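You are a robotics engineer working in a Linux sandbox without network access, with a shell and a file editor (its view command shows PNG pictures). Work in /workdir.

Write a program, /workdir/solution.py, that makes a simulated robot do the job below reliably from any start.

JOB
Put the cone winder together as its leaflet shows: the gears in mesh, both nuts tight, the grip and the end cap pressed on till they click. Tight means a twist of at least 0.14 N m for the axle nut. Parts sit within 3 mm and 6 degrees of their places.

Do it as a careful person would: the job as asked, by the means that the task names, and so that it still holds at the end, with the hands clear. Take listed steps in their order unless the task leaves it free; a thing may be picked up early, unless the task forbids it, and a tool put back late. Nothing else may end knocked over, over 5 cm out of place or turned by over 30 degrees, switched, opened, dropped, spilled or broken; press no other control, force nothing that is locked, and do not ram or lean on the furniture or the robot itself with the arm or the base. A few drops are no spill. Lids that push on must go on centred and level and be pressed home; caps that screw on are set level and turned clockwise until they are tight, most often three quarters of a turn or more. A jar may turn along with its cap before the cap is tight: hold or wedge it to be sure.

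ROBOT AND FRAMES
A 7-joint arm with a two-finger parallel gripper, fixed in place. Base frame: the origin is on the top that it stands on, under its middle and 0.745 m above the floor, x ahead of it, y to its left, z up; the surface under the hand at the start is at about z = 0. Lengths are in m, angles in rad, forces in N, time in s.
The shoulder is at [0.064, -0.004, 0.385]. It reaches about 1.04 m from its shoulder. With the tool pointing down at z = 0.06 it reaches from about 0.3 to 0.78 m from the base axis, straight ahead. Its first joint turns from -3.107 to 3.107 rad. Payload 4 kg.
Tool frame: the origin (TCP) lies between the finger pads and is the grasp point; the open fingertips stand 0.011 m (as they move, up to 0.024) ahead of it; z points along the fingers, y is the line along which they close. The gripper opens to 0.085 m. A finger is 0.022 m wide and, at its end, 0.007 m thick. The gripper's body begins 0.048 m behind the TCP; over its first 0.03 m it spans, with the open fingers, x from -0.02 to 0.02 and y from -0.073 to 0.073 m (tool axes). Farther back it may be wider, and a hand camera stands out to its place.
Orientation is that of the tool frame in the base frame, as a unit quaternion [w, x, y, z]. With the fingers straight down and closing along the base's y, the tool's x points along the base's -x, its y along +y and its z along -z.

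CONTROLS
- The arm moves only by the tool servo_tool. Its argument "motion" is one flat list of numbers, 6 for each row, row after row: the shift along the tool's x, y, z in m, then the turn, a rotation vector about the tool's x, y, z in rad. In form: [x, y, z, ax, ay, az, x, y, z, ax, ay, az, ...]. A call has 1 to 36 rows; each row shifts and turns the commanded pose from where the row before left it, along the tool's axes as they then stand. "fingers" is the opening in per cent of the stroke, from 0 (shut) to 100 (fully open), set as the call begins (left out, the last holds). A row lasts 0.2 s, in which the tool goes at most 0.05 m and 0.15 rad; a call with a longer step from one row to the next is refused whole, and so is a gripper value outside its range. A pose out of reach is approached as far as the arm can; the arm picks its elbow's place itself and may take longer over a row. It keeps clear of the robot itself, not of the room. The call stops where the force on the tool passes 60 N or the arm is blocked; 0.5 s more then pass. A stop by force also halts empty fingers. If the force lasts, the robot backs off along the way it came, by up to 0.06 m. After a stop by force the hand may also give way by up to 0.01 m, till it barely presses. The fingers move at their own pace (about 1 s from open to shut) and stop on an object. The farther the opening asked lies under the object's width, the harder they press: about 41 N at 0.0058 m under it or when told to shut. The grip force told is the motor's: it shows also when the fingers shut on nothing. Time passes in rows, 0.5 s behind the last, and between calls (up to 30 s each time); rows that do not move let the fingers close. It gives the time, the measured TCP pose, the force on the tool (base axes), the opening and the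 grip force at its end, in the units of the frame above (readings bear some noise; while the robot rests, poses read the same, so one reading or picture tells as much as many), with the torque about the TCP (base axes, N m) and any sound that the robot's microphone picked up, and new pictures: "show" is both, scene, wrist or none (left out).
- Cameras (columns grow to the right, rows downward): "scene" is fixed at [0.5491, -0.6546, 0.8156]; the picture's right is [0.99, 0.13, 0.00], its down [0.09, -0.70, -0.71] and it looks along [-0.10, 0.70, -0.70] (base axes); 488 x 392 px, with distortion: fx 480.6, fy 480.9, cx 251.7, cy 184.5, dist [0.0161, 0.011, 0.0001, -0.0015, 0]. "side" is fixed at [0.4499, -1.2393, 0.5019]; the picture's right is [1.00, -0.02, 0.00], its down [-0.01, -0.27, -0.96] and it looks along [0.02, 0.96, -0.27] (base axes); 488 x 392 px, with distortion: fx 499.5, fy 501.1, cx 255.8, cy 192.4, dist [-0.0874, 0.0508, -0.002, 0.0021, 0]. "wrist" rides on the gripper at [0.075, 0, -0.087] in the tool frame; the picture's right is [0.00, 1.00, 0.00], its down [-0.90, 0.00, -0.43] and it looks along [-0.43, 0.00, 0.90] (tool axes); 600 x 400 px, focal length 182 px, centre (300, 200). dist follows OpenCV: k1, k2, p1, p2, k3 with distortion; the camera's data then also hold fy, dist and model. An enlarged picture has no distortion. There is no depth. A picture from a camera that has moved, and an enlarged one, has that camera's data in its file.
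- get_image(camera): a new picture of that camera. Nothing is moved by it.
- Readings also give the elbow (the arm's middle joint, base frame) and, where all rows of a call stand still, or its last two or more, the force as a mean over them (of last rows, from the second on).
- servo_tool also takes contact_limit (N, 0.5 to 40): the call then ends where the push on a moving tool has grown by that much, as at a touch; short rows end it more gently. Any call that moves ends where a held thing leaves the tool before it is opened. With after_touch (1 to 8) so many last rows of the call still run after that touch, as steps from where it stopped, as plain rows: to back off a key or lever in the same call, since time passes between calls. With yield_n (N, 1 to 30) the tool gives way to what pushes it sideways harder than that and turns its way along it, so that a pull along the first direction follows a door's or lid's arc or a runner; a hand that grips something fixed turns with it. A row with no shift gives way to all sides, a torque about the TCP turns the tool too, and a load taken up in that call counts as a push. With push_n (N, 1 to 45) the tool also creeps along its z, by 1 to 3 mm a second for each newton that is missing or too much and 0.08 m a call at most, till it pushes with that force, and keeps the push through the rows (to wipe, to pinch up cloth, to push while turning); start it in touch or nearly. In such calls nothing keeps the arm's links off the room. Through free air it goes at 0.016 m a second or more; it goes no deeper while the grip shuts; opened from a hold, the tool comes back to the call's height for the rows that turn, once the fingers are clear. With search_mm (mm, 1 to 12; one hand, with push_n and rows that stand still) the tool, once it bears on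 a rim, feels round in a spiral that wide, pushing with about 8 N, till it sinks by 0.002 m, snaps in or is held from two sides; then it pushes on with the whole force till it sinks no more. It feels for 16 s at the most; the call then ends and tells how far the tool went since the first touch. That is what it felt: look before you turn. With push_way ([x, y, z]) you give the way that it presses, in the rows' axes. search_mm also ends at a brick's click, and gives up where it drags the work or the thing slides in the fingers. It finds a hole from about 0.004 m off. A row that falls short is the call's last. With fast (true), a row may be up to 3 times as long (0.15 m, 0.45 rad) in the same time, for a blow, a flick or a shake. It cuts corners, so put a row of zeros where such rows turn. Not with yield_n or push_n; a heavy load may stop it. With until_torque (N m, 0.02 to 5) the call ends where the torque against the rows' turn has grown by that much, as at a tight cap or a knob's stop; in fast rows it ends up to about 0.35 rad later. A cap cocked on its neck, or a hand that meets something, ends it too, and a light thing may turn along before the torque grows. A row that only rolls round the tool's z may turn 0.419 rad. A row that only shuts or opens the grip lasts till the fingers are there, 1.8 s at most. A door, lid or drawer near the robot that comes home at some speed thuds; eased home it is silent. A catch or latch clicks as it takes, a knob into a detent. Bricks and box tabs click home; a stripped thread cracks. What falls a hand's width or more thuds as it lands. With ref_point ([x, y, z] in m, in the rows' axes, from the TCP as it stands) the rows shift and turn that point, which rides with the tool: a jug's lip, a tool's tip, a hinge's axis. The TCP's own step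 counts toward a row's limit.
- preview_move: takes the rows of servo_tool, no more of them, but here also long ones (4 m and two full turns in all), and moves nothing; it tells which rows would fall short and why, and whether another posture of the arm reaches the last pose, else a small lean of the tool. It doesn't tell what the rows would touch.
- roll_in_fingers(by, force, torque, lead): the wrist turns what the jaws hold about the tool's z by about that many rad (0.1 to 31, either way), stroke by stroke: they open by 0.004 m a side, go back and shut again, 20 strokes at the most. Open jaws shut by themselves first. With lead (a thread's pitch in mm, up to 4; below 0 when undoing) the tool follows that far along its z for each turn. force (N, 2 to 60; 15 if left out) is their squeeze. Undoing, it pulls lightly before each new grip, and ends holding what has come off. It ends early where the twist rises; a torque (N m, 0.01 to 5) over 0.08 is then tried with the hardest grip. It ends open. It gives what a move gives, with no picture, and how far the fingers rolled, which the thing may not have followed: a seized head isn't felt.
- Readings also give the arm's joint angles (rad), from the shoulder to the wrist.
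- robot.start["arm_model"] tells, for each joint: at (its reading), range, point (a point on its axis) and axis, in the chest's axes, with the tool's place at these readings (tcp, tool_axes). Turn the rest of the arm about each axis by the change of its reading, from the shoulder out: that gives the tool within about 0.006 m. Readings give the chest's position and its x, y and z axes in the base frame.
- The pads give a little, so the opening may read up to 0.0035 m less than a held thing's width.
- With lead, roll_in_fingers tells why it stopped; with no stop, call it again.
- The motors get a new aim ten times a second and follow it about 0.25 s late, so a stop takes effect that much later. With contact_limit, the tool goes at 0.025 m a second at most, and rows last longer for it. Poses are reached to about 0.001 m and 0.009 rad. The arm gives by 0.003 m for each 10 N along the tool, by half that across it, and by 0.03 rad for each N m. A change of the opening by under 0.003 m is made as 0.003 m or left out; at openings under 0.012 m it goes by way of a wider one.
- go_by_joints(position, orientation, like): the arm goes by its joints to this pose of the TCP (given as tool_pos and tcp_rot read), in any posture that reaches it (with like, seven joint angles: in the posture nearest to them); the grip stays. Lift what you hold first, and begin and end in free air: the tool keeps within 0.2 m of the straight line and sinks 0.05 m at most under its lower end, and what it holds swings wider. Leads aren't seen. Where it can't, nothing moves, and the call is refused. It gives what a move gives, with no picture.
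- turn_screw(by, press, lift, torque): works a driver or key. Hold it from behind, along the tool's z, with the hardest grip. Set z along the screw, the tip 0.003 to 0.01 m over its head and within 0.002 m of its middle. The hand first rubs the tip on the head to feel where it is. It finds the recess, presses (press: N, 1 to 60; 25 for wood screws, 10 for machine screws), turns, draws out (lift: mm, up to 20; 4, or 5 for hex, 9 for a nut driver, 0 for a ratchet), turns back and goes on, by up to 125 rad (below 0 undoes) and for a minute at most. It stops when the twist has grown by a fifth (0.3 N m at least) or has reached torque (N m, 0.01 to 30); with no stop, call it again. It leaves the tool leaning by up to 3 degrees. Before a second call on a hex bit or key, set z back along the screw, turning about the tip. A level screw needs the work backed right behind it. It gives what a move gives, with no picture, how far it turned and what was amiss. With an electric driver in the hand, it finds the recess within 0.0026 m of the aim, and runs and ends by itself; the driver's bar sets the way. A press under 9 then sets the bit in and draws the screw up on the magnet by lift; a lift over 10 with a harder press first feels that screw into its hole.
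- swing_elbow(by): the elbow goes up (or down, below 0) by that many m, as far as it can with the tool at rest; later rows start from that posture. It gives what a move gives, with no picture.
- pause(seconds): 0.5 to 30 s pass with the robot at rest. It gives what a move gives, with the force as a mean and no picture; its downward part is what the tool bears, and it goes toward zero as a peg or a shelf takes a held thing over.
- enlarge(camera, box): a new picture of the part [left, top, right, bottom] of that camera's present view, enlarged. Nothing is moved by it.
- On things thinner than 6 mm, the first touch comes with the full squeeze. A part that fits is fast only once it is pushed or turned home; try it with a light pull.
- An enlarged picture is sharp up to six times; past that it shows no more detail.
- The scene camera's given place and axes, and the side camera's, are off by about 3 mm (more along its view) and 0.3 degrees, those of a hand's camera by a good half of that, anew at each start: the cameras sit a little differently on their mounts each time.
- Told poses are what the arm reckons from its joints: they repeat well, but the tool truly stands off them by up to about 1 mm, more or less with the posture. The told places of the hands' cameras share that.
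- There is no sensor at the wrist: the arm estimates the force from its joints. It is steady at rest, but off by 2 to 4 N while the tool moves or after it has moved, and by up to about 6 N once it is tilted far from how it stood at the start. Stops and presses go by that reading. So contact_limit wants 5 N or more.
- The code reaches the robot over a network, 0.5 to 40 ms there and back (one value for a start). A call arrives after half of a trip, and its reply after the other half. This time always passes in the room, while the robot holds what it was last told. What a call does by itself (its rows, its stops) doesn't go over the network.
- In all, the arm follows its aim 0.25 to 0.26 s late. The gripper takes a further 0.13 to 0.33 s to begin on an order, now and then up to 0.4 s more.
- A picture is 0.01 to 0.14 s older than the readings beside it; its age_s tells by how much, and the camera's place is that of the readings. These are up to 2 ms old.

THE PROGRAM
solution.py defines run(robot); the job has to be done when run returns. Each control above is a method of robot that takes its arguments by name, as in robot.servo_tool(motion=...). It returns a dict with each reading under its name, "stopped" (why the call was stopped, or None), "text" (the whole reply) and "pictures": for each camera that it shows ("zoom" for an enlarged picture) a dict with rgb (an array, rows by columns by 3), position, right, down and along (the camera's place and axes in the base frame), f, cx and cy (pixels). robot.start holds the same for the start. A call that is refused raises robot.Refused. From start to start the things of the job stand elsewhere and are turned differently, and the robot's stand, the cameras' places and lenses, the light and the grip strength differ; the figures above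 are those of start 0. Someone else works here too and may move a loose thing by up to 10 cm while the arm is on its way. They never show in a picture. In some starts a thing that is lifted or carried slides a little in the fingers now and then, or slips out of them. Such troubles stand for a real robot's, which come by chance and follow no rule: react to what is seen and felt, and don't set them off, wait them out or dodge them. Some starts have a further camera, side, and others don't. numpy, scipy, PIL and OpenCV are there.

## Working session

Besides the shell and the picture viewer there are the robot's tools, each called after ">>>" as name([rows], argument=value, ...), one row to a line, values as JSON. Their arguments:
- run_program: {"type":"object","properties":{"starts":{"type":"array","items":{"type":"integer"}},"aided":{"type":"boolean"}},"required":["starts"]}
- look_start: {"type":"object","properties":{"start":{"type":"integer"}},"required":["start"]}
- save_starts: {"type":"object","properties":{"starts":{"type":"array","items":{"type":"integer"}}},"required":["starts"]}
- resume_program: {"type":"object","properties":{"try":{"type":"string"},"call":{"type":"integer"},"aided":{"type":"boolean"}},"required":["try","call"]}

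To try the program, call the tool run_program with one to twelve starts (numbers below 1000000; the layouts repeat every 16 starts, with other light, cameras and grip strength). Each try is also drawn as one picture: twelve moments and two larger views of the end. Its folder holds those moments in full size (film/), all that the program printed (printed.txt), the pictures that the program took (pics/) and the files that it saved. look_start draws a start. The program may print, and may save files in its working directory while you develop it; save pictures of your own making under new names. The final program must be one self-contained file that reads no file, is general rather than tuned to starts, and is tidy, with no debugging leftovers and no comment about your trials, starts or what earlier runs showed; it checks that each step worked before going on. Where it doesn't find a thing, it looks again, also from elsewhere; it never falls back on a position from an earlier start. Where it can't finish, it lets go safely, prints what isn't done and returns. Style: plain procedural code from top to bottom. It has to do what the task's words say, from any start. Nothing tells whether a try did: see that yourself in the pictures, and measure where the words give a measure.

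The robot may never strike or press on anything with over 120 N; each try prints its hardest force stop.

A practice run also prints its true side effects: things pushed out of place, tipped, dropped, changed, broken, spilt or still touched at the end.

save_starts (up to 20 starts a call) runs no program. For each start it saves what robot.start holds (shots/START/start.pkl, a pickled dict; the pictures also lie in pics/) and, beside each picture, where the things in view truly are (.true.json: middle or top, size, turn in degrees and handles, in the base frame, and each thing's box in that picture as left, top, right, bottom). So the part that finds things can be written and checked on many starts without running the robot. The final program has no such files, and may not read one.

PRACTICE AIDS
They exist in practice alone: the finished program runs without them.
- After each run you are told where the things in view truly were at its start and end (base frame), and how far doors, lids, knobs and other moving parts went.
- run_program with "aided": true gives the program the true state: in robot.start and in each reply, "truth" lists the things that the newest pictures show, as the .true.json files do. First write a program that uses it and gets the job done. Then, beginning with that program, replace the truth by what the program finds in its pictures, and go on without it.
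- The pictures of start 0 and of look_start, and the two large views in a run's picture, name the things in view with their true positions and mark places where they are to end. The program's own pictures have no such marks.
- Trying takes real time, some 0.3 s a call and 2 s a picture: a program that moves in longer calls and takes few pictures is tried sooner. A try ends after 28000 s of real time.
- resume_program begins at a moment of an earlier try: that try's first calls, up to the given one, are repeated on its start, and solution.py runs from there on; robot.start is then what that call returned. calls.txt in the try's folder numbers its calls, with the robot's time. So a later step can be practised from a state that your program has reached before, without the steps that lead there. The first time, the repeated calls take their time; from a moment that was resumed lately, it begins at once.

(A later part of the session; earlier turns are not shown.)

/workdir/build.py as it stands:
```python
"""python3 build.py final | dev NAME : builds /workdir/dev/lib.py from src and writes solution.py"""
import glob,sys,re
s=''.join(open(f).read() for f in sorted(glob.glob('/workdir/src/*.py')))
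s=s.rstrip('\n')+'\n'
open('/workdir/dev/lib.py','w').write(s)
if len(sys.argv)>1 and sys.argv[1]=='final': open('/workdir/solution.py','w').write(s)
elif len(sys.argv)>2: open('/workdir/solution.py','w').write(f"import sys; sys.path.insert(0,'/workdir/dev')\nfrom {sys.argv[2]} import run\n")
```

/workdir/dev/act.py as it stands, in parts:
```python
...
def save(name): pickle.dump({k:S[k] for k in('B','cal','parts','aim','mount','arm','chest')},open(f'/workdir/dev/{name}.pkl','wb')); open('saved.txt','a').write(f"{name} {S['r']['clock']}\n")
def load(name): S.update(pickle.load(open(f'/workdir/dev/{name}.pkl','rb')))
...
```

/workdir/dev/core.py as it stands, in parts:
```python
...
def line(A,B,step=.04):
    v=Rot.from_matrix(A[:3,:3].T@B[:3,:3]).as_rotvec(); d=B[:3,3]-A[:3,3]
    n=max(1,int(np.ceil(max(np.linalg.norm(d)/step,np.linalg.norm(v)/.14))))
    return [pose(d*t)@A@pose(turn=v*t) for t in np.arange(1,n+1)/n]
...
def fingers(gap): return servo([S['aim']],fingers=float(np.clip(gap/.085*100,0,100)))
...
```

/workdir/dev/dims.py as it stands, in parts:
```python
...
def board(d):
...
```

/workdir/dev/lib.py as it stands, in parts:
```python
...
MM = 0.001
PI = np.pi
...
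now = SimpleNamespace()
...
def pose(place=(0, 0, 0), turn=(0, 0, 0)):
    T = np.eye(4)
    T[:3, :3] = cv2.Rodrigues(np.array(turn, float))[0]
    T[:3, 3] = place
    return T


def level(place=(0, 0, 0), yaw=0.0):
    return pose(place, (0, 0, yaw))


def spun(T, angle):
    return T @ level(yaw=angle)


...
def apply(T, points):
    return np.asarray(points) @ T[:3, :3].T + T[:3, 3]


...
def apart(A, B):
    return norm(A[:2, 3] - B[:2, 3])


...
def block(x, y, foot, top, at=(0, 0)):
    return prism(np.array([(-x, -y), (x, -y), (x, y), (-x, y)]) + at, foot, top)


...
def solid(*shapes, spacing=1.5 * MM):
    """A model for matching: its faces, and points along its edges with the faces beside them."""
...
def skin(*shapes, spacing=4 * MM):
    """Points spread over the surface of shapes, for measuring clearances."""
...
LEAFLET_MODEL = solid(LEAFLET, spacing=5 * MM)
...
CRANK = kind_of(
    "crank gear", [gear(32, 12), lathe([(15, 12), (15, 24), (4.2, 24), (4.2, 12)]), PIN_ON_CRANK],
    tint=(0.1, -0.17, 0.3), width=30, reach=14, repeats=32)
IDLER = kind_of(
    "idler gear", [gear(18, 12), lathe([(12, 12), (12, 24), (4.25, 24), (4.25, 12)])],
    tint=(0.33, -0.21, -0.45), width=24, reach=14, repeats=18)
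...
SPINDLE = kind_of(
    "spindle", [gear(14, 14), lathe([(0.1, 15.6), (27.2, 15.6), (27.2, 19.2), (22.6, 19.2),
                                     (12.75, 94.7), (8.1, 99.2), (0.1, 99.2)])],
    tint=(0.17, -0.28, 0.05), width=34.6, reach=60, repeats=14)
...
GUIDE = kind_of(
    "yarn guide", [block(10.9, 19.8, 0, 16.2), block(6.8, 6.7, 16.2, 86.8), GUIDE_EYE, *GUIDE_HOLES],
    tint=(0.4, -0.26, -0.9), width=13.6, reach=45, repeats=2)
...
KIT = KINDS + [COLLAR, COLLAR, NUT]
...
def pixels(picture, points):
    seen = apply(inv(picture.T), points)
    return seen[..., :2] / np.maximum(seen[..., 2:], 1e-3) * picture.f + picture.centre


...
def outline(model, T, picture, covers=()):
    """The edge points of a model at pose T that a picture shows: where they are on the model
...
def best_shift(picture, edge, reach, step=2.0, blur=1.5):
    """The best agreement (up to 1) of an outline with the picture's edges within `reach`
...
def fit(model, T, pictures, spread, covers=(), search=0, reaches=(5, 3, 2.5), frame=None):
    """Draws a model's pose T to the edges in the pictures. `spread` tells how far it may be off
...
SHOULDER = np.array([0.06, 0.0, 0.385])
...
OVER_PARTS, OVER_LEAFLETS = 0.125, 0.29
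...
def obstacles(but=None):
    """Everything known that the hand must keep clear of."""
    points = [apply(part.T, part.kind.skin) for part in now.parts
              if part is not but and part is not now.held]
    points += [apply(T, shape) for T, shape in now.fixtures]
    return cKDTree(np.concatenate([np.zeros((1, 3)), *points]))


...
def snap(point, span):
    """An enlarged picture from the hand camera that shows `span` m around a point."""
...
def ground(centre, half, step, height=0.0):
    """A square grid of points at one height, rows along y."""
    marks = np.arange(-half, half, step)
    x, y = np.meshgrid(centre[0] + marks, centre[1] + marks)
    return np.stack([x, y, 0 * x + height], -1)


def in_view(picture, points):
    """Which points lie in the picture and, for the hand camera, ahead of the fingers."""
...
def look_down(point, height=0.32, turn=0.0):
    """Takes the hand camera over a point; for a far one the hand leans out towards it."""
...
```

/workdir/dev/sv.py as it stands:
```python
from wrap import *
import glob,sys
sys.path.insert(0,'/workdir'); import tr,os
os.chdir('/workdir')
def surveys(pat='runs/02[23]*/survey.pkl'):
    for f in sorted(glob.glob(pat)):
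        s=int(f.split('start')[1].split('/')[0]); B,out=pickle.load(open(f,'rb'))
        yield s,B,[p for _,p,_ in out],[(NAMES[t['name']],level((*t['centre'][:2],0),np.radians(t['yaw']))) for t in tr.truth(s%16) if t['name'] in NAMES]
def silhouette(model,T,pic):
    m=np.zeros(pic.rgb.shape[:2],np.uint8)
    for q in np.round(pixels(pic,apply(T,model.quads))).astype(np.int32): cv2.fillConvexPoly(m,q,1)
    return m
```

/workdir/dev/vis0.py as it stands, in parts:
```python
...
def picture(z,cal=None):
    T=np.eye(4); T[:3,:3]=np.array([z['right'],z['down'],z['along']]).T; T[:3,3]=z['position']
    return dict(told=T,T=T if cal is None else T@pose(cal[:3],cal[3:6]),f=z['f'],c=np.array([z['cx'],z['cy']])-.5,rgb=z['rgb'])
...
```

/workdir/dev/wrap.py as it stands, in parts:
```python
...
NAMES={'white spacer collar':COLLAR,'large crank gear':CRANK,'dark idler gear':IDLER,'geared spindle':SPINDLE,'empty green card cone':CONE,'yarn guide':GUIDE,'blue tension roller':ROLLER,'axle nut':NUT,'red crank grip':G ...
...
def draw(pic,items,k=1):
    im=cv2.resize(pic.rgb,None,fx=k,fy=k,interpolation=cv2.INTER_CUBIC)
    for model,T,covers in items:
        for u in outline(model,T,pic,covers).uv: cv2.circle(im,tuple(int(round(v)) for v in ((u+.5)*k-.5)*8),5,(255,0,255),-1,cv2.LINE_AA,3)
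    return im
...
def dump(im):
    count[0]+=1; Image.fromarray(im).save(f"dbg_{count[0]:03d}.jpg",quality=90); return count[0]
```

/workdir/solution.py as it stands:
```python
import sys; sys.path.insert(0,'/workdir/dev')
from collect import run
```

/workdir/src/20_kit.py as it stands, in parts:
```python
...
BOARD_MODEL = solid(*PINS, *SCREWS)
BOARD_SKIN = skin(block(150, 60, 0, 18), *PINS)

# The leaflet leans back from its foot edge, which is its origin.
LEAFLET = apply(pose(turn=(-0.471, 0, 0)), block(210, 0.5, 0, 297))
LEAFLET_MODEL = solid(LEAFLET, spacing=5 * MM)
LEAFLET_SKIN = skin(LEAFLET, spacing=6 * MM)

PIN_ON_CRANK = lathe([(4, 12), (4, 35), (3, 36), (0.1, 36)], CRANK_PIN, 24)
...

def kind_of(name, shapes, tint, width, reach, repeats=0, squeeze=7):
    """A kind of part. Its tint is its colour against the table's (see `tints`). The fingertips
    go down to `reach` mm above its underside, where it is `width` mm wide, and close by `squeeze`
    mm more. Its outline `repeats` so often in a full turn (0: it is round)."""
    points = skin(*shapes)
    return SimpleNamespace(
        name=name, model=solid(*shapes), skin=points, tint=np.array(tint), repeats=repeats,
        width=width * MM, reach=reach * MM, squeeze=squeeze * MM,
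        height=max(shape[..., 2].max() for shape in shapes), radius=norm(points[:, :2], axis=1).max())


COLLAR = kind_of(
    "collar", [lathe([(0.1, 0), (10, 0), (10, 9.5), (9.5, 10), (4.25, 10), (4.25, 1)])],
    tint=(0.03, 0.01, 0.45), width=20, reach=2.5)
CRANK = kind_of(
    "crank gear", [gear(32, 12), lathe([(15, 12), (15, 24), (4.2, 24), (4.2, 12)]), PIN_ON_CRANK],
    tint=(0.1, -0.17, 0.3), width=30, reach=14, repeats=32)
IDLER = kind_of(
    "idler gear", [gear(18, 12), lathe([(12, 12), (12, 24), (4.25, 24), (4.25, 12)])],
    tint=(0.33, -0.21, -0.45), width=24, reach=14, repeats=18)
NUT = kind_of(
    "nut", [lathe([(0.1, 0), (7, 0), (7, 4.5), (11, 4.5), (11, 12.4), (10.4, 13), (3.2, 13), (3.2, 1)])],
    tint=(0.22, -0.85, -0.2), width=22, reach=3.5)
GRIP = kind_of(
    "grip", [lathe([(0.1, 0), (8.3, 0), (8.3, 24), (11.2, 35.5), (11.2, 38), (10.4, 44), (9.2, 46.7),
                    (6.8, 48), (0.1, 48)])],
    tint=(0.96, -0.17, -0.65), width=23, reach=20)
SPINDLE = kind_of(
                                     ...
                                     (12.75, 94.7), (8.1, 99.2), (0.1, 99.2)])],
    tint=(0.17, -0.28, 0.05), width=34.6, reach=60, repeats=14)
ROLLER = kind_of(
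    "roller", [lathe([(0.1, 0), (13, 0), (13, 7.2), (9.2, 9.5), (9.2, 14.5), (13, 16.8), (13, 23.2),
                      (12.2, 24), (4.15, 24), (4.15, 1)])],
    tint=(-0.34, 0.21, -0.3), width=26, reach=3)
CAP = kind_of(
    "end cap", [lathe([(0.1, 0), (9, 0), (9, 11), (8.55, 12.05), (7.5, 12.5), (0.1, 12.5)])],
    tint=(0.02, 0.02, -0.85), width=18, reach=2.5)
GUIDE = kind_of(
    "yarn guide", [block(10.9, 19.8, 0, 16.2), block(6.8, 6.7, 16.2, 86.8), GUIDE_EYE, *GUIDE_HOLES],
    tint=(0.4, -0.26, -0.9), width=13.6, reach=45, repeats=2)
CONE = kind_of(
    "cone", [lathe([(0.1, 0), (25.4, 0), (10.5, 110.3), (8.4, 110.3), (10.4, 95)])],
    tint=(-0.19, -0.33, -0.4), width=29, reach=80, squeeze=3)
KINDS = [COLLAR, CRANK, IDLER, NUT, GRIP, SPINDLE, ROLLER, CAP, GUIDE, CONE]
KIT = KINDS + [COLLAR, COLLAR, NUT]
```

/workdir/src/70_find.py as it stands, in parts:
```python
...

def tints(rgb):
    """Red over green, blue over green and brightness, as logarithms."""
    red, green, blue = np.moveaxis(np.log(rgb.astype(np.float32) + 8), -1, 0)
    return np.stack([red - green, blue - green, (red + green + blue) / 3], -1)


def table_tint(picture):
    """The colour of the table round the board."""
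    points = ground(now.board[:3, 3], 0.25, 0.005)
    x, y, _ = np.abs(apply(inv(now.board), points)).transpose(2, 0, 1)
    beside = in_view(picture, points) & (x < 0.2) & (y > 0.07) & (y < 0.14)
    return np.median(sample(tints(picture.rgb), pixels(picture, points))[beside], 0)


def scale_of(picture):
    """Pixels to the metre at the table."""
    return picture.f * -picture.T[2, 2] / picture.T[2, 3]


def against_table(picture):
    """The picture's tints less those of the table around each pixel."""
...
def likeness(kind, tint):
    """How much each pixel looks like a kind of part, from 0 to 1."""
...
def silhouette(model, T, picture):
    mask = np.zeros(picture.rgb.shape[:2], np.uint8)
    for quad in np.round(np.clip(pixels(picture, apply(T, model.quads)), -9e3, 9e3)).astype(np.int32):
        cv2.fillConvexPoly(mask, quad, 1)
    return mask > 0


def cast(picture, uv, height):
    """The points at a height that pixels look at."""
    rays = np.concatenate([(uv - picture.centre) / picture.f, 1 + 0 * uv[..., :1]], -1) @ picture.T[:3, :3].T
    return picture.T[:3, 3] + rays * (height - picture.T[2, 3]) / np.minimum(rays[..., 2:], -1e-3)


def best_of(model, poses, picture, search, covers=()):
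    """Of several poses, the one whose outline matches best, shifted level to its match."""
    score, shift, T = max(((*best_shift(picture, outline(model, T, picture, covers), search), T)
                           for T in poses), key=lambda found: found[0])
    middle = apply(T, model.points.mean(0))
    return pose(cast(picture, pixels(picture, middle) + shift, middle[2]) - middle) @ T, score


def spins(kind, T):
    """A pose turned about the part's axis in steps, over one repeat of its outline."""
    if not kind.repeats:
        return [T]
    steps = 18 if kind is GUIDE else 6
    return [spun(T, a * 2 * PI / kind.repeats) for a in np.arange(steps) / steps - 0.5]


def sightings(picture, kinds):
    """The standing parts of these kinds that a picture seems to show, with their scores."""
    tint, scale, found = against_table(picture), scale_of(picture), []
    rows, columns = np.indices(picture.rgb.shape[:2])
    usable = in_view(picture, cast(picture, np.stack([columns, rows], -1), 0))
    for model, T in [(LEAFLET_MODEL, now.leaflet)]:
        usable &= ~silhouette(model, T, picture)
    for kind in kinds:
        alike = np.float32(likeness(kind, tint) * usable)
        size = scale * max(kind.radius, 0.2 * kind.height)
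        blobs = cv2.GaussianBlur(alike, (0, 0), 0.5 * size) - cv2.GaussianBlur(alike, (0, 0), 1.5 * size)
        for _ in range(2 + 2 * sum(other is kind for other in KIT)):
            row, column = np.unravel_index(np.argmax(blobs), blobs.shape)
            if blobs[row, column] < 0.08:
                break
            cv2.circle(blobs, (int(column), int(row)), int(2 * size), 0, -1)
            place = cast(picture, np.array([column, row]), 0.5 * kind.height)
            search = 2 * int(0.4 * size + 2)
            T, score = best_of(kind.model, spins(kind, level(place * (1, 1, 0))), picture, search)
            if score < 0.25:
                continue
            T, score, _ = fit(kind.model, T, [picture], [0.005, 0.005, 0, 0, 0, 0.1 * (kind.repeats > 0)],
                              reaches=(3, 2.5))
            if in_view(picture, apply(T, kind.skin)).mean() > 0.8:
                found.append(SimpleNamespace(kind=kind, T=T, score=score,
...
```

View /tmp/m.png

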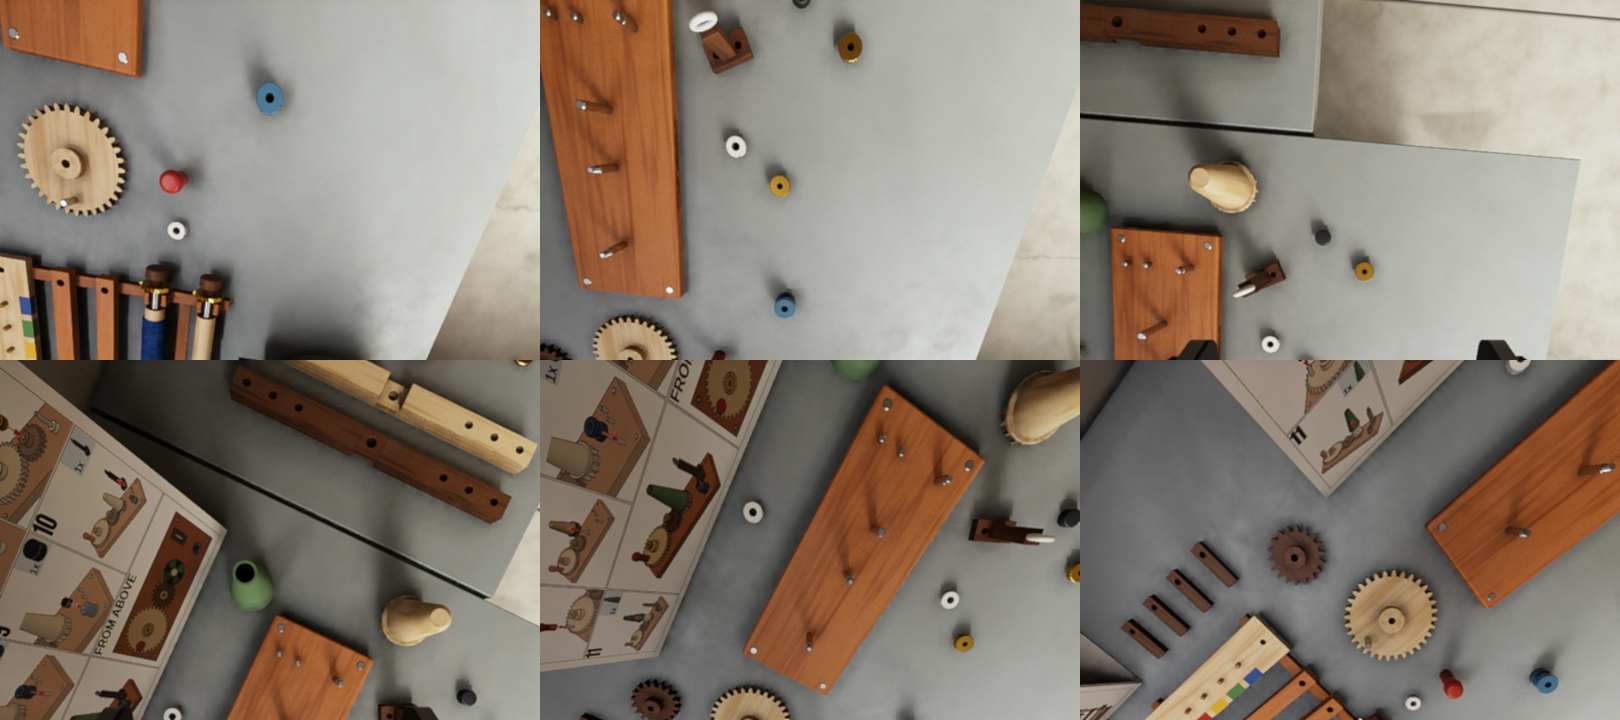

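```bash
cd /workdir; python3 - <<'E'
s=open('src/70_find.py').read()
i=s.index('def best_of(')
s=s[:i]+'''def best_of(model, poses, picture, search, covers=()):
    """Of several poses, the one whose outline matches best, shifted level to its match."""
    score, shift, T = max(((*best_shift(picture, outline(model, T, picture, covers), search), T)
                           for T in poses), key=lambda found: found[0])
    middle = apply(T, model.points.mean(0))
    return pose(cast(picture, pixels(picture, middle) + shift, middle[2]) - middle) @ T, score


def spins(kind, T):
    """A pose turned about the part's axis in steps, over one repeat of its outline."""
    if not kind.repeats:
        return [T]
    steps = 18 if kind is GUIDE else 8
    return [spun(T, a * 2 * PI / kind.repeats) for a in np.arange(steps) / steps - 0.5]


def sightings(picture, kinds):
    """The standing parts of these kinds that a picture seems to show, with their scores."""
    tint, scale, found = against_table(picture), scale_of(picture), []
    rows, columns = np.indices(picture.rgb.shape[:2])
    usable = in_view(picture, cast(picture, np.stack([columns, rows], -1), 0))
    for model, T in [(LEAFLET_MODEL, now.leaflet)]:
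        usable &= ~silhouette(model, T, picture)
    for kind in kinds:
        alike = np.float32(likeness(kind, tint) * usable)
        size = scale * max(kind.radius, 0.2 * kind.height)
        blobs = cv2.GaussianBlur(alike, (0, 0), 0.5 * size) - cv2.GaussianBlur(alike, (0, 0), 1.5 * size)
        for _ in range(2 + 2 * sum(other is kind for other in KIT)):
            row, column = np.unravel_index(np.argmax(blobs), blobs.shape)
            if blobs[row, column] < 0.08:
                break
            cv2.circle(blobs, (int(column), int(row)), int(2 * size), 0, -1)
            place = cast(picture, np.array([column, row]), 0.5 * kind.height)
            search = 2 * int(0.4 * size + 2)
            T, score = best_of(kind.model, spins(kind, level(place * (1, 1, 0))), picture, search)
            if score < 0.2:
                continue
            spread = [0.005, 0.005, 0, 0, 0, 0.1 * (kind.repeats > 0)]
            T, score, _ = fit(kind.model, T, [picture], spread, reaches=(3, 2.5))
            if in_view(picture, apply(T, kind.skin)).mean() > 0.8:
                shape = silhouette(kind.model, T, picture)
                rim = (cv2.dilate(np.uint8(shape), np.ones((int(0.008 * scale) | 1,) * 2)) > 0) & ~shape
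                found.append(SimpleNamespace(kind=kind, T=T, score=score, colour=alike[shape].mean(), rim=alike[rim].mean()))
    return found
'''
open('src/70_find.py','w').write(s)
E
python3 build.py
cat > /tmp/b.py <<'E'
import sys; sys.path.insert(0,'/workdir/dev')
from sv import *
ims=[]
for s,B,pics,truth in surveys():
    now.board=B; now.table=table_tint(pics[4])
    now.leaflet,sc,_=fit(LEAFLET_MODEL,B@pose((0,.148,0)),pics[3:],[.02,.02,0,0,0,.05],search=20,reaches=(6,4,3))
    for k,T in truth:
        if k in (CRANK,IDLER,SPINDLE):
            for p in pics:
                if in_view(p,apply(T,k.skin)).mean()>.9:
                    F=[f for f in sightings(p,[k]) if apart(f.T,T)<.01]
                    U,sc,_=fit(k.model,best_of(k.model,spins(k,T),p,2)[0],[p],[.002,.002,0,0,0,.1],reaches=(2,1.5))
                    print(s,k.name,round(sc,2),[(round(f.score,2),round(float(f.colour),2),round(float(f.rim),2),round(apart(f.T,T)*1e3,1)) for f in F],end=' | ')
                    u=pixels(p,apply(T,(0,0,k.height/2))).astype(int)*2
                    im=np.pad(draw(p,[(k.model,U,())],2),((150,150),(150,150),(0,0)))[u[1]+20:u[1]+280,u[0]+20:u[0]+280]
                    if len(ims)<24 and sc<.45: ims.append(im)
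    print()
while len(ims)%6: ims.append(ims[0]*0)
Image.fromarray(np.vstack([np.hstack(ims[i:i+6]) for i in range(0,len(ims),6)])).save('/tmp/m.png')
E
python3 /tmp/b.py | sed 's/np.float64//g; s/ gear//g'
```

```text
16 crank 0.58 [((0.56), 0.81, 0.04, (0.9))] | 16 idler 0.56 [((0.56), 0.8, 0.01, (0.9))] | 16 spindle 0.62 [((0.61), 0.48, 0.03, (1.2)), ((0.48), 0.47, 0.04, (0.6))] | 16 spindle 0.5 [((0.49), 0.55, 0.02, (1.3))] | 16 spindle 0.54 [((0.54), 0.6, 0.02, (0.7)), ((0.54), 0.6, 0.02, (0.7))] | 
17 crank 0.54 [((0.54), 0.78, 0.03, (1.5))] | 17 crank 0.54 [((0.54), 0.82, 0.06, (1.3))] | 17 idler 0.47 [((0.47), 0.66, 0.0, (1.5))] | 17 idler 0.4 [((0.4), 0.85, 0.03, (1.2))] | 17 spindle 0.56 [((0.56), 0.72, 0.08, (0.6))] | 
18 crank 0.66 [((0.64), 0.67, 0.04, (0.9))] | 18 idler 0.51 [((0.51), 0.57, 0.0, (0.8))] | 18 idler 0.45 [((0.45), 0.59, 0.0, (1.5))] | 18 idler 0.34 [((0.34), 0.67, 0.01, (1.1))] | 18 spindle 0.56 [((0.55), 0.64, 0.07, (0.4)), ((0.36), 0.58, 0.18, (6.0))] | 18 spindle 0.58 [((0.57), 0.78, 0.12, (0.8))] | 
19 crank 0.52 [((0.48), 0.7, 0.02, (1.5))] | 19 crank 0.49 [((0.46), 0.52, 0.07, (1.4))] | 19 idler 0.28 [((0.28), 0.53, 0.0, (1.2))] | 19 spindle 0.58 [((0.58), 0.58, 0.08, (1.1)), ((0.36), 0.55, 0.19, (2.6))] | 19 spindle 0.55 [((0.54), 0.64, 0.05, (0.8))] | 
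20 crank 0.72 [((0.71), 0.83, 0.08, (0.5))] | 20 crank 0.52 [((0.49), 0.76, 0.04, (0.7))] | 20 idler 0.5 [((0.5), 0.66, 0.0, (0.4))] | 20 idler 0.38 [((0.38), 0.71, 0.01, (0.7))] | 20 spindle 0.62 [((0.62), 0.39, 0.03, (0.5))] | 20 spindle 0.55 [((0.55), 0.59, 0.03, (0.4)), ((0.55), 0.59, 0.03, (0.4))] | 
21 crank 0.51 [((0.49), 0.2, 0.0, (0.6))] | 21 crank 0.51 [((0.29), 0.67, 0.11, (0.2))] | 21 idler 0.43 [((0.42), 0.59, 0.0, (0.6))] | 21 spindle 0.57 [((0.57), 0.43, 0.04, (0.6))] | 
22 crank 0.56 [((0.56), 0.73, 0.06, (0.8))] | 22 idler 0.5 [((0.5), 0.58, 0.0, (1.0))] | 22 idler 0.43 [((0.43), 0.8, 0.01, (0.7))] | 22 spindle 0.58 [((0.59), 0.65, 0.03, (0.7))] | 22 spindle 0.45 [((0.44), 0.65, 0.03, (0.1))] | 
23 crank 0.55 [((0.55), 0.78, 0.04, (0.2))] | 23 crank 0.51 [((0.49), 0.66, 0.09, (0.4))] | 23 idler 0.48 [((0.48), 0.57, 0.0, (0.7))] | 23 idler 0.34 [((0.34), 0.81, 0.02, (0.9))] | 23 spindle 0.47 [] | 
24 crank 0.41 [] | 24 crank 0.44 [((0.42), 0.55, 0.07, (1.8))] | 24 idler 0.33 [((0.33), 0.68, 0.01, (1.0))] | 24 spindle 0.61 [((0.38), 0.27, 0.29, (2.8))] | 24 spindle 0.48 [((0.47), 0.47, 0.11, (0.9))] | 24 spindle 0.57 [((0.57), 0.46, 0.05, (0.1)), ((0.56), 0.46, 0.05, (0.2))] | 
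30 crank 0.5 [((0.47), 0.17, 0.01, (0.6))] | 30 crank 0.5 [((0.47), 0.69, 0.04, (0.2))] | 30 idler 0.42 [((0.41), 0.66, 0.01, (0.4))] | 30 spindle 0.58 [((0.57), 0.65, 0.12, (0.8)), ((0.34), 0.6, 0.27, (3.4))] | 
```

View /tmp/m.png

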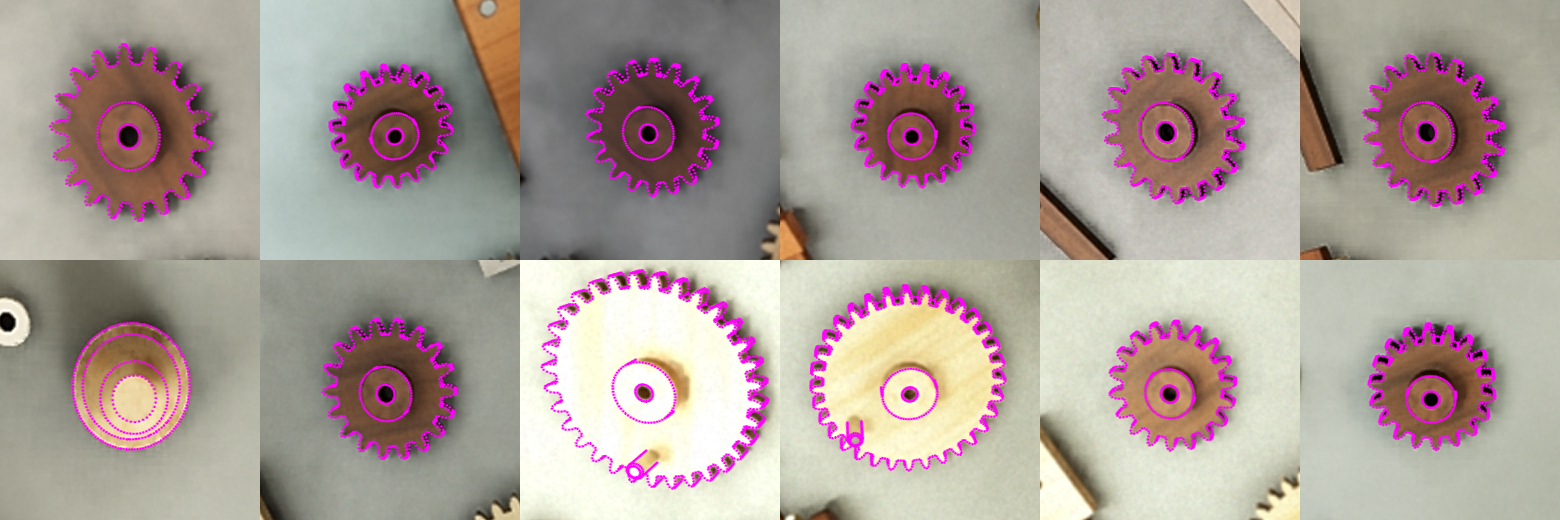

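```bash
cd /workdir; cat > /tmp/a.py <<'E'
import sys; sys.path.insert(0,'/workdir/dev')
from sv import *
R=[]
for s,B,pics,truth in surveys():
    now.board=B; now.table=table_tint(pics[4]); t=time.time()
    now.leaflet,sc,_=fit(LEAFLET_MODEL,B@pose((0,.148,0)),pics[3:],[.02,.02,0,0,0,.05],search=20,reaches=(6,4,3))
    for i,p in enumerate(pics):
      for f in sightings(p,KINDS):
        d,k=min(((apart(f.T,T),k.name) for k,T in truth)); R.append((s,f.kind.name,k if d<.003 else 'near' if d<.03 else 'none',f.score,float(f.colour),float(f.rim),d,apply(inv(B),f.T[:3,3])[:2],i))
pickle.dump(R,open('/tmp/R.pkl','wb'))
E
python3 /tmp/a.py; cat > /tmp/c.py <<'E'
import pickle,numpy as np
import matplotlib; matplotlib.use('Agg'); import matplotlib.pyplot as plt
R=pickle.load(open('/tmp/R.pkl','rb')); K=sorted({r[1] for r in R})
fig,ax=plt.subplots(2,5,figsize=(16,7))
for a,k in zip(ax.flat,K):
    for r in R:
        if r[1]==k: a.plot(r[3],r[4]-r[5],'.',color='g' if r[2]==k else 'r' if r[2]=='none' else 'orange' if r[2]=='near' else 'b')
    a.set_title(k); a.set_xlim(0,1); a.set_ylim(-.3,1); a.grid()
plt.tight_layout(); plt.savefig('/tmp/m.png',dpi=90)
E
python3 /tmp/c.py 2>&1 | tail -1
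```

```text
ModuleNotFoundError: No module named 'matplotlib'
```

```bash
cd /workdir; cat > /tmp/c.py <<'E'
import pickle,numpy as np,cv2
R=pickle.load(open('/tmp/R.pkl','rb')); K=sorted({r[1] for r in R})
ims=[]
for k in K:
    im=np.full((390,300,3),255,np.uint8)
    for v in np.arange(0,1.01,.2): cv2.line(im,(int(v*300),0),(int(v*300),390),(220,220,220)); cv2.line(im,(0,int(300-v*300)),(300,int(300-v*300)),(220,220,220) if v else (0,0,0))
    for r in R:
        if r[1]==k: cv2.circle(im,(int(r[3]*300),int(300-(r[4]-r[5])*300)),3,(0,160,0) if r[2]==k else (0,0,255) if r[2]=='none' else (0,160,255) if r[2]=='near' else (255,0,0),-1)
    cv2.putText(im,k,(5,380),0,.6,(0,0,0)); cv2.rectangle(im,(0,0),(299,389),(0,0,0)); ims.append(im)
cv2.imwrite('/tmp/m.png',np.vstack([np.hstack(ims[:5]),np.hstack(ims[5:])]))
E
python3 /tmp/c.py
```

```text
(no output)
```

View /tmp/m.png

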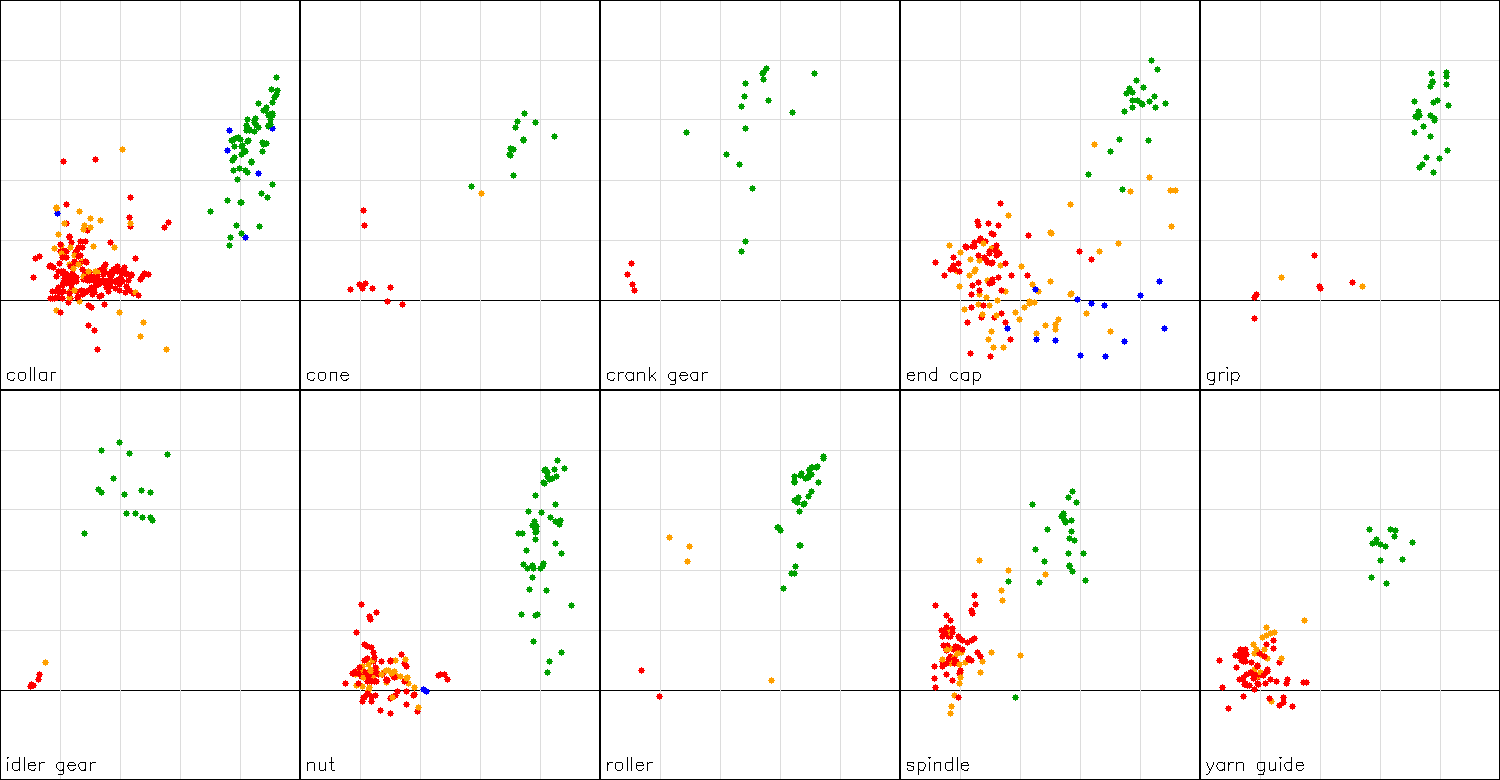

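```bash
cd /workdir; cat > /tmp/d.py <<'E'
import sys; sys.path.insert(0,'/workdir/dev')
from sv import *
for s in range(16):
    o=[]
    for t in tr.truth(s):
        if t['name'] in NAMES:
            r=norm(np.array(t['centre'][:2])-(.06,0))
            if r<.27 or r>.68: o.append(f"{NAMES[t['name']].name} {r:.2f}")
    print(s,len([t for t in tr.truth(s) if t['name'] in NAMES]),o)
E
python3 /tmp/d.py; grep -h -i -E "left the|slip|leaves" runs/*/log.txt runs/*/printed.txt runs/*/calls.txt | cut -c1-400 | head; grep -h preview_move runs/*/log.txt | cut -c1-400 | head -5
```

```text
0 13 ['cone 0.72', 'nut 0.26', 'grip 0.13']
1 13 ['spindle 0.72', 'cone 0.75']
2 13 ['spindle 0.69', 'yarn guide 0.75']
3 13 ['spindle 0.76', 'cone 0.78', 'end cap 0.70']
4 13 ['cone 0.69', 'yarn guide 0.84', 'grip 0.25']
5 13 ['collar 0.80', 'collar 0.68', 'cone 0.81', 'yarn guide 0.77', 'end cap 0.72']
6 13 ['cone 0.72', 'grip 0.24']
7 13 ['collar 0.16', 'yarn guide 0.72']
8 13 ['yarn guide 0.74', 'end cap 0.79']
9 13 ['collar 0.24']
10 13 ['collar 0.27', 'yarn guide 0.69']
11 13 ['spindle 0.68', 'cone 0.76']
12 13 ['nut 0.22']
13 13 ['idler gear 0.27', 'end cap 0.77']
14 13 ['collar 0.23', 'idler gear 0.20', 'cone 0.73']
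15 13 ['cone 0.70']
```

```bash
cd /workdir; python3 - <<'E'
import re
s=open('src/20_kit.py').read()
s=s.replace('''# The leaflet leans back from its foot edge, which is its origin.
LEAFLET = apply(pose(turn=(-0.471, 0, 0)), block(210, 0.5, 0, 297))
LEAFLET_MODEL = solid(LEAFLET, spacing=5 * MM)
LEAFLET_SKIN = skin(LEAFLET, spacing=6 * MM)
''','''# The leaflet leans back from its foot edge, which is its origin. The room under it is kept out of.
LEAFLET = apply(pose(turn=(-0.471, 0, 0)), block(210, 0.5, 0, 297))
LEAFLET_MODEL = solid(LEAFLET, spacing=5 * MM)
LEAFLET_SKIN = skin(LEAFLET, np.array([LEAFLET[2] * (1, 1, 0), LEAFLET[2]]),
                    np.array([LEAFLET[2] * (1, 1, 0), LEAFLET[1], LEAFLET[2]]), spacing=6 * MM)
''')
s=s.replace('''def kind_of(name, shapes, tint, width, reach, repeats=0, squeeze=7):
    """A kind of part. Its tint is its colour against the table's (see `tints`). The fingertips
    go down to `reach` mm above its underside, where it is `width` mm wide, and close by `squeeze`
    mm more. Its outline `repeats` so often in a full turn (0: it is round)."""
    points = skin(*shapes)
    return SimpleNamespace(
        name=name, model=solid(*shapes), skin=points, tint=np.array(tint), repeats=repeats,
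''','''def kind_of(name, shapes, tint, shows, width, reach, repeats=0, squeeze=7):
    """A kind of part. Its tint is its colour against the table's (see `tints`), and it `shows`
    that share of its edges in a picture. The fingertips go down to `reach` mm above its underside,
    where it is `width` mm wide, and close by `squeeze` mm more. Its outline `repeats` so often in
    a full turn (0: it is round)."""
    points = skin(*shapes)
    return SimpleNamespace(
        name=name, model=solid(*shapes), skin=points, tint=np.array(tint), shows=shows, repeats=repeats,
''')
for t,v in (("(0.03, 0.01, 0.45)",.82),("(0.1, -0.17, 0.3)",.48),("(0.33, -0.21, -0.45)",.43),("(0.22, -0.85, -0.2)",.78),("(0.96, -0.17, -0.65)",.78),("(0.17, -0.28, 0.05)",.55),("(-0.34, 0.21, -0.3)",.68),("(0.02, 0.02, -0.85)",.8),("(0.4, -0.26, -0.9)",.62),("(-0.19, -0.33, -0.4)",.7)):
    assert t in s; s=s.replace(f"tint={t}, ",f"tint={t}, shows={v}, ")
s=s.replace('''KINDS = [COLLAR, CRANK, IDLER, NUT, GRIP, SPINDLE, ROLLER, CAP, GUIDE, CONE]
KIT = KINDS + [COLLAR, COLLAR, NUT]
''','''KINDS = [CRANK, CONE, SPINDLE, IDLER, GUIDE, GRIP, ROLLER, NUT, COLLAR, CAP]  # the largest first
''')
open('src/20_kit.py','w').write(s)

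s=open('src/70_find.py').read()
i=s.index('def sightings(')
s=s[:i]+'''def covers_of(parts):
    return [(part.kind.model, part.T) for part in parts]


def known_pixels(picture, parts):
    """Where the picture shows the fingers, the board, the leaflet or one of these parts."""
    rows, columns = np.indices(picture.rgb.shape[:2])
    known = ~in_view(picture, cast(picture, np.stack([columns, rows], -1), 0))
    for model, T in [(SLAB_MODEL, now.board), (LEAFLET_MODEL, now.leaflet), *covers_of(parts)]:
        known |= silhouette(model, T, picture)
    return known


def grown(mask, by):
    return cv2.dilate(np.uint8(mask), np.ones((2 * int(by) + 1,) * 2)) > 0


def sightings(kind, picture, tint, usable):
    """Where a picture shows parts of one kind standing on the table, each with a merit near 1 or more."""
    alike, found = np.float32(likeness(kind, tint) * usable), []
    size = scale_of(picture) * max(kind.radius, 0.2 * kind.height)
    blobs = cv2.GaussianBlur(alike, (0, 0), 0.5 * size) - cv2.GaussianBlur(alike, (0, 0), 1.5 * size)
    for _ in range(8 if kind is COLLAR else 4):
        row, column = np.unravel_index(np.argmax(blobs), blobs.shape)
        if blobs[row, column] < 0.08:
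            break
        cv2.circle(blobs, (int(column), int(row)), int(2 * size), 0, -1)
        place = cast(picture, np.array([column, row]), 0.5 * kind.height) * (1, 1, 0)
        T, score = best_of(kind.model, spins(kind, level(place)), picture, 2 * int(0.4 * size + 2))
        if score < 0.4 * kind.shows:
            continue
        spread = [0.005, 0.005, 0, 0, 0, 0.1 * (kind.repeats > 0)]
        T, score, _ = fit(kind.model, T, [picture], spread, reaches=(3, 2.5))
        if in_view(picture, apply(T, kind.skin)).mean() < 0.8:
            continue
        shape = silhouette(kind.model, T, picture)
        rim = grown(shape, 0.004 * scale_of(picture)) & ~shape
        merit = score / kind.shows + 0.6 * (alike[shape].mean() - alike[rim].mean())
        if merit > 0.92 and usable[shape].mean() > 0.5:
            found.append(SimpleNamespace(kind=kind, T=T, merit=merit, fitted=False))
    return sorted(found, key=lambda part: -part.merit)


def is_gone(part, picture, usable):
    """Whether the picture has a clear view of a part's place, and the part isn't there."""
    kind = part.kind
    if not in_view(picture, apply(part.T, kind.skin)).all():
        return False
    if usable[silhouette(kind.model, part.T, picture)].mean() < 0.8:
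        return False
    score = best_shift(picture, outline(kind.model, part.T, picture), 0.002 * scale_of(picture), 1)[0]
    return score < 0.55 * kind.shows


def take_stock(picture):
    """Brings the list of loose parts and the map of the table up to date with a picture."""
    tint = against_table(picture)
    settled = [part for part in now.parts if part.fitted or part is now.held]
    loose = [part for part in now.parts if not part.fitted and part is not now.held]
    usable = ~known_pixels(picture, settled)
    for kind in KINDS:
        before = [part for part in loose if part.kind is kind]
        for part in sightings(kind, picture, tint, usable):
            if all(apart(part.T, other.T) > kind.radius for other in settled):
                settled.append(part)
        settled += [part for part in before if not is_gone(part, picture, usable)
                    and all(apart(part.T, other.T) > kind.radius for other in settled)]
        for part in settled:
            if part.kind is kind:
                usable &= ~silhouette(kind.model, part.T, picture)
    now.parts = settled

    seen = in_view(picture, now.ground)
    uv = np.round(pixels(picture, now.ground[seen])).astype(int)
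    bare = norm(cv2.blur(tint, (3, 3))[..., :2], axis=-1) < 0.1
    state = np.where(bare, BARE, CLUTTER)[uv[:, 1], uv[:, 0]]
    covered = grown(~usable, 0.006 * scale_of(picture))[uv[:, 1], uv[:, 0]]
    now.map[seen] = np.where(covered, now.map[seen], state)


def survey():
    """Looks over the table round the board, for the leaflet and the loose parts."""
    now.headroom, pictures = OVER_LEAFLETS, []
    for x, y in LOOKOUTS:
        point = apply(now.board, (x, y, 0))
        look_down(point)
        pictures.append(snap(point, 0.42))
    now.table = table_tint(pictures[-2])
    now.leaflet = fit(LEAFLET_MODEL, now.board @ pose((0, 0.148, 0)), pictures[-3:],
                      [0.02, 0.02, 0, 0, 0, 0.05], search=20, reaches=(6, 4, 3))[0]
    now.ground = ground(now.board[:3, 3], 0.5, CELL)
    now.map = np.full(now.ground.shape[:2], UNSEEN)
    now.fixtures = [(now.board, BOARD_SKIN), (now.leaflet, LEAFLET_SKIN)]
    for picture in pictures:
        take_stock(picture)
    now.headroom = OVER_PARTS


def loose_parts(kind):
    return [part for part in now.parts if part.kind is kind and not part.fitted]


def find(kind, near):
    """The likeliest loose part of a kind. If none is known, it is looked for from more and more
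    places, beginning `near` a point."""
    grid = [apply(now.board, (x, y, 0)) for x in (-0.32, -0.11, 0.11, 0.32) for y in (-0.34, -0.16, 0.02)]
    grid += [apply(now.board, (x, 0.2, 0)) for x in (-0.32, 0.32)]
    grid = [near, *sorted(grid, key=lambda point: norm(point - near))]
    for point, turn in [(point, turn) for turn in (0.0, 1.2) for point in grid]:
        if loose_parts(kind):
            return max(loose_parts(kind), key=lambda part: part.merit)
        now.headroom = OVER_LEAFLETS
        if look_down(point, turn=turn):
            take_stock(snap(point, 0.36))
        now.headroom = OVER_PARTS
    raise RuntimeError(f"the {kind.name} was not found")


def free_spot(kind, near):
    """A bare place on the table, well in reach, with room for a part and the fingers."""
    distance = norm((now.ground - SHOULDER)[..., :2], axis=-1)
    room = cv2.distanceTransform(np.uint8(now.map == BARE), cv2.DIST_L2, 5) * CELL
    room = np.minimum(room, obstacles().query(now.ground + (0, 0, 0.01))[0]) - kind.radius
    merit = (np.minimum(room, 0.06) - 0.05 * norm(now.ground - near, axis=-1)
             - np.maximum(0, np.abs(distance - 0.46) - 0.1))
    return now.ground[np.unravel_index(np.argmax(merit), merit.shape)]

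'''
s=s.replace('''def tints(rgb):''','''LOOKOUTS = [(-0.22, -0.2), (0, -0.2), (0.22, -0.2), (0.22, 0.1), (0, 0.05), (-0.22, 0.1)]
CELL, UNSEEN, BARE, CLUTTER = 0.005, 0, 1, 2


def tints(rgb):''')
open('src/70_find.py','w').write(s)
s=open('src/20_kit.py').read()
s=s.replace("BOARD_SKIN =","SLAB_MODEL = solid(block(150, 60, 0, 18), spacing=4 * MM)\nBOARD_SKIN =")
open('src/20_kit.py','w').write(s)
E
python3 build.py
cat > /tmp/a.py <<'E'
import sys; sys.path.insert(0,'/workdir/dev')
from sv import *
ims=[]
for s,B,pics,truth in surveys():
    now.board=B; now.table=table_tint(pics[4]); t=time.time(); now.parts=[]; now.held=None
    now.leaflet,sc,_=fit(LEAFLET_MODEL,B@pose((0,.148,0)),pics[3:],[.02,.02,0,0,0,.05],search=20,reaches=(6,4,3))
    now.ground = ground(now.board[:3, 3], 0.5, CELL); now.map = np.full(now.ground.shape[:2], UNSEEN); now.fixtures = [(now.board, BOARD_SKIN), (now.leaflet, LEAFLET_SKIN)]
    for p in pics: take_stock(p)
    print(s,round(time.time()-t),'missed',[k.name for k,T in truth if not any(p.kind is k and apart(p.T,T)<.003 for p in now.parts)],'false',[(p.kind.name,round(p.merit,2),min((round(apart(p.T,T),3),k.name) for k,T in truth)) for p in now.parts if not any(p.kind is k and apart(p.T,T)<.003 for k,T in truth)])
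    im=np.array([(0,0,0),(200,200,200),(255,80,80)],np.uint8)[now.map]; im=cv2.resize(im,None,fx=1.6,fy=1.6,interpolation=0)
    px=lambda P: tuple(int(v) for v in (P[:2]-now.ground[0,0,:2])/CELL*1.6)
    for p in now.parts: cv2.circle(im,px(p.T[:3,3]),int(p.kind.radius/CELL*1.6),(0,0,255),1)
    cv2.circle(im,px(free_spot(CONE,B[:3,3])),8,(0,200,0),2); cv2.circle(im,px(SHOULDER),20,(255,255,0),2)
    ims.append(im[::-1])
Image.fromarray(np.vstack([np.hstack(ims[:5]),np.hstack(ims[5:])])).save('/tmp/m.png')
E
python3 /tmp/a.py | sed 's/np.float64//g'
```

```text
16 10 missed ['cone', 'grip'] false []
17 11 missed [] false []
18 10 missed [] false [('end cap', (0.93), ((0.013), 'grip'))]
19 11 missed ['end cap'] false [('end cap', (1.12), ((0.003), 'end cap'))]
20 10 missed [] false []
21 9 missed [] false []
22 10 missed [] false []
23 11 missed [] false []
24 8 missed ['collar'] false []
30 11 missed [] false []
```

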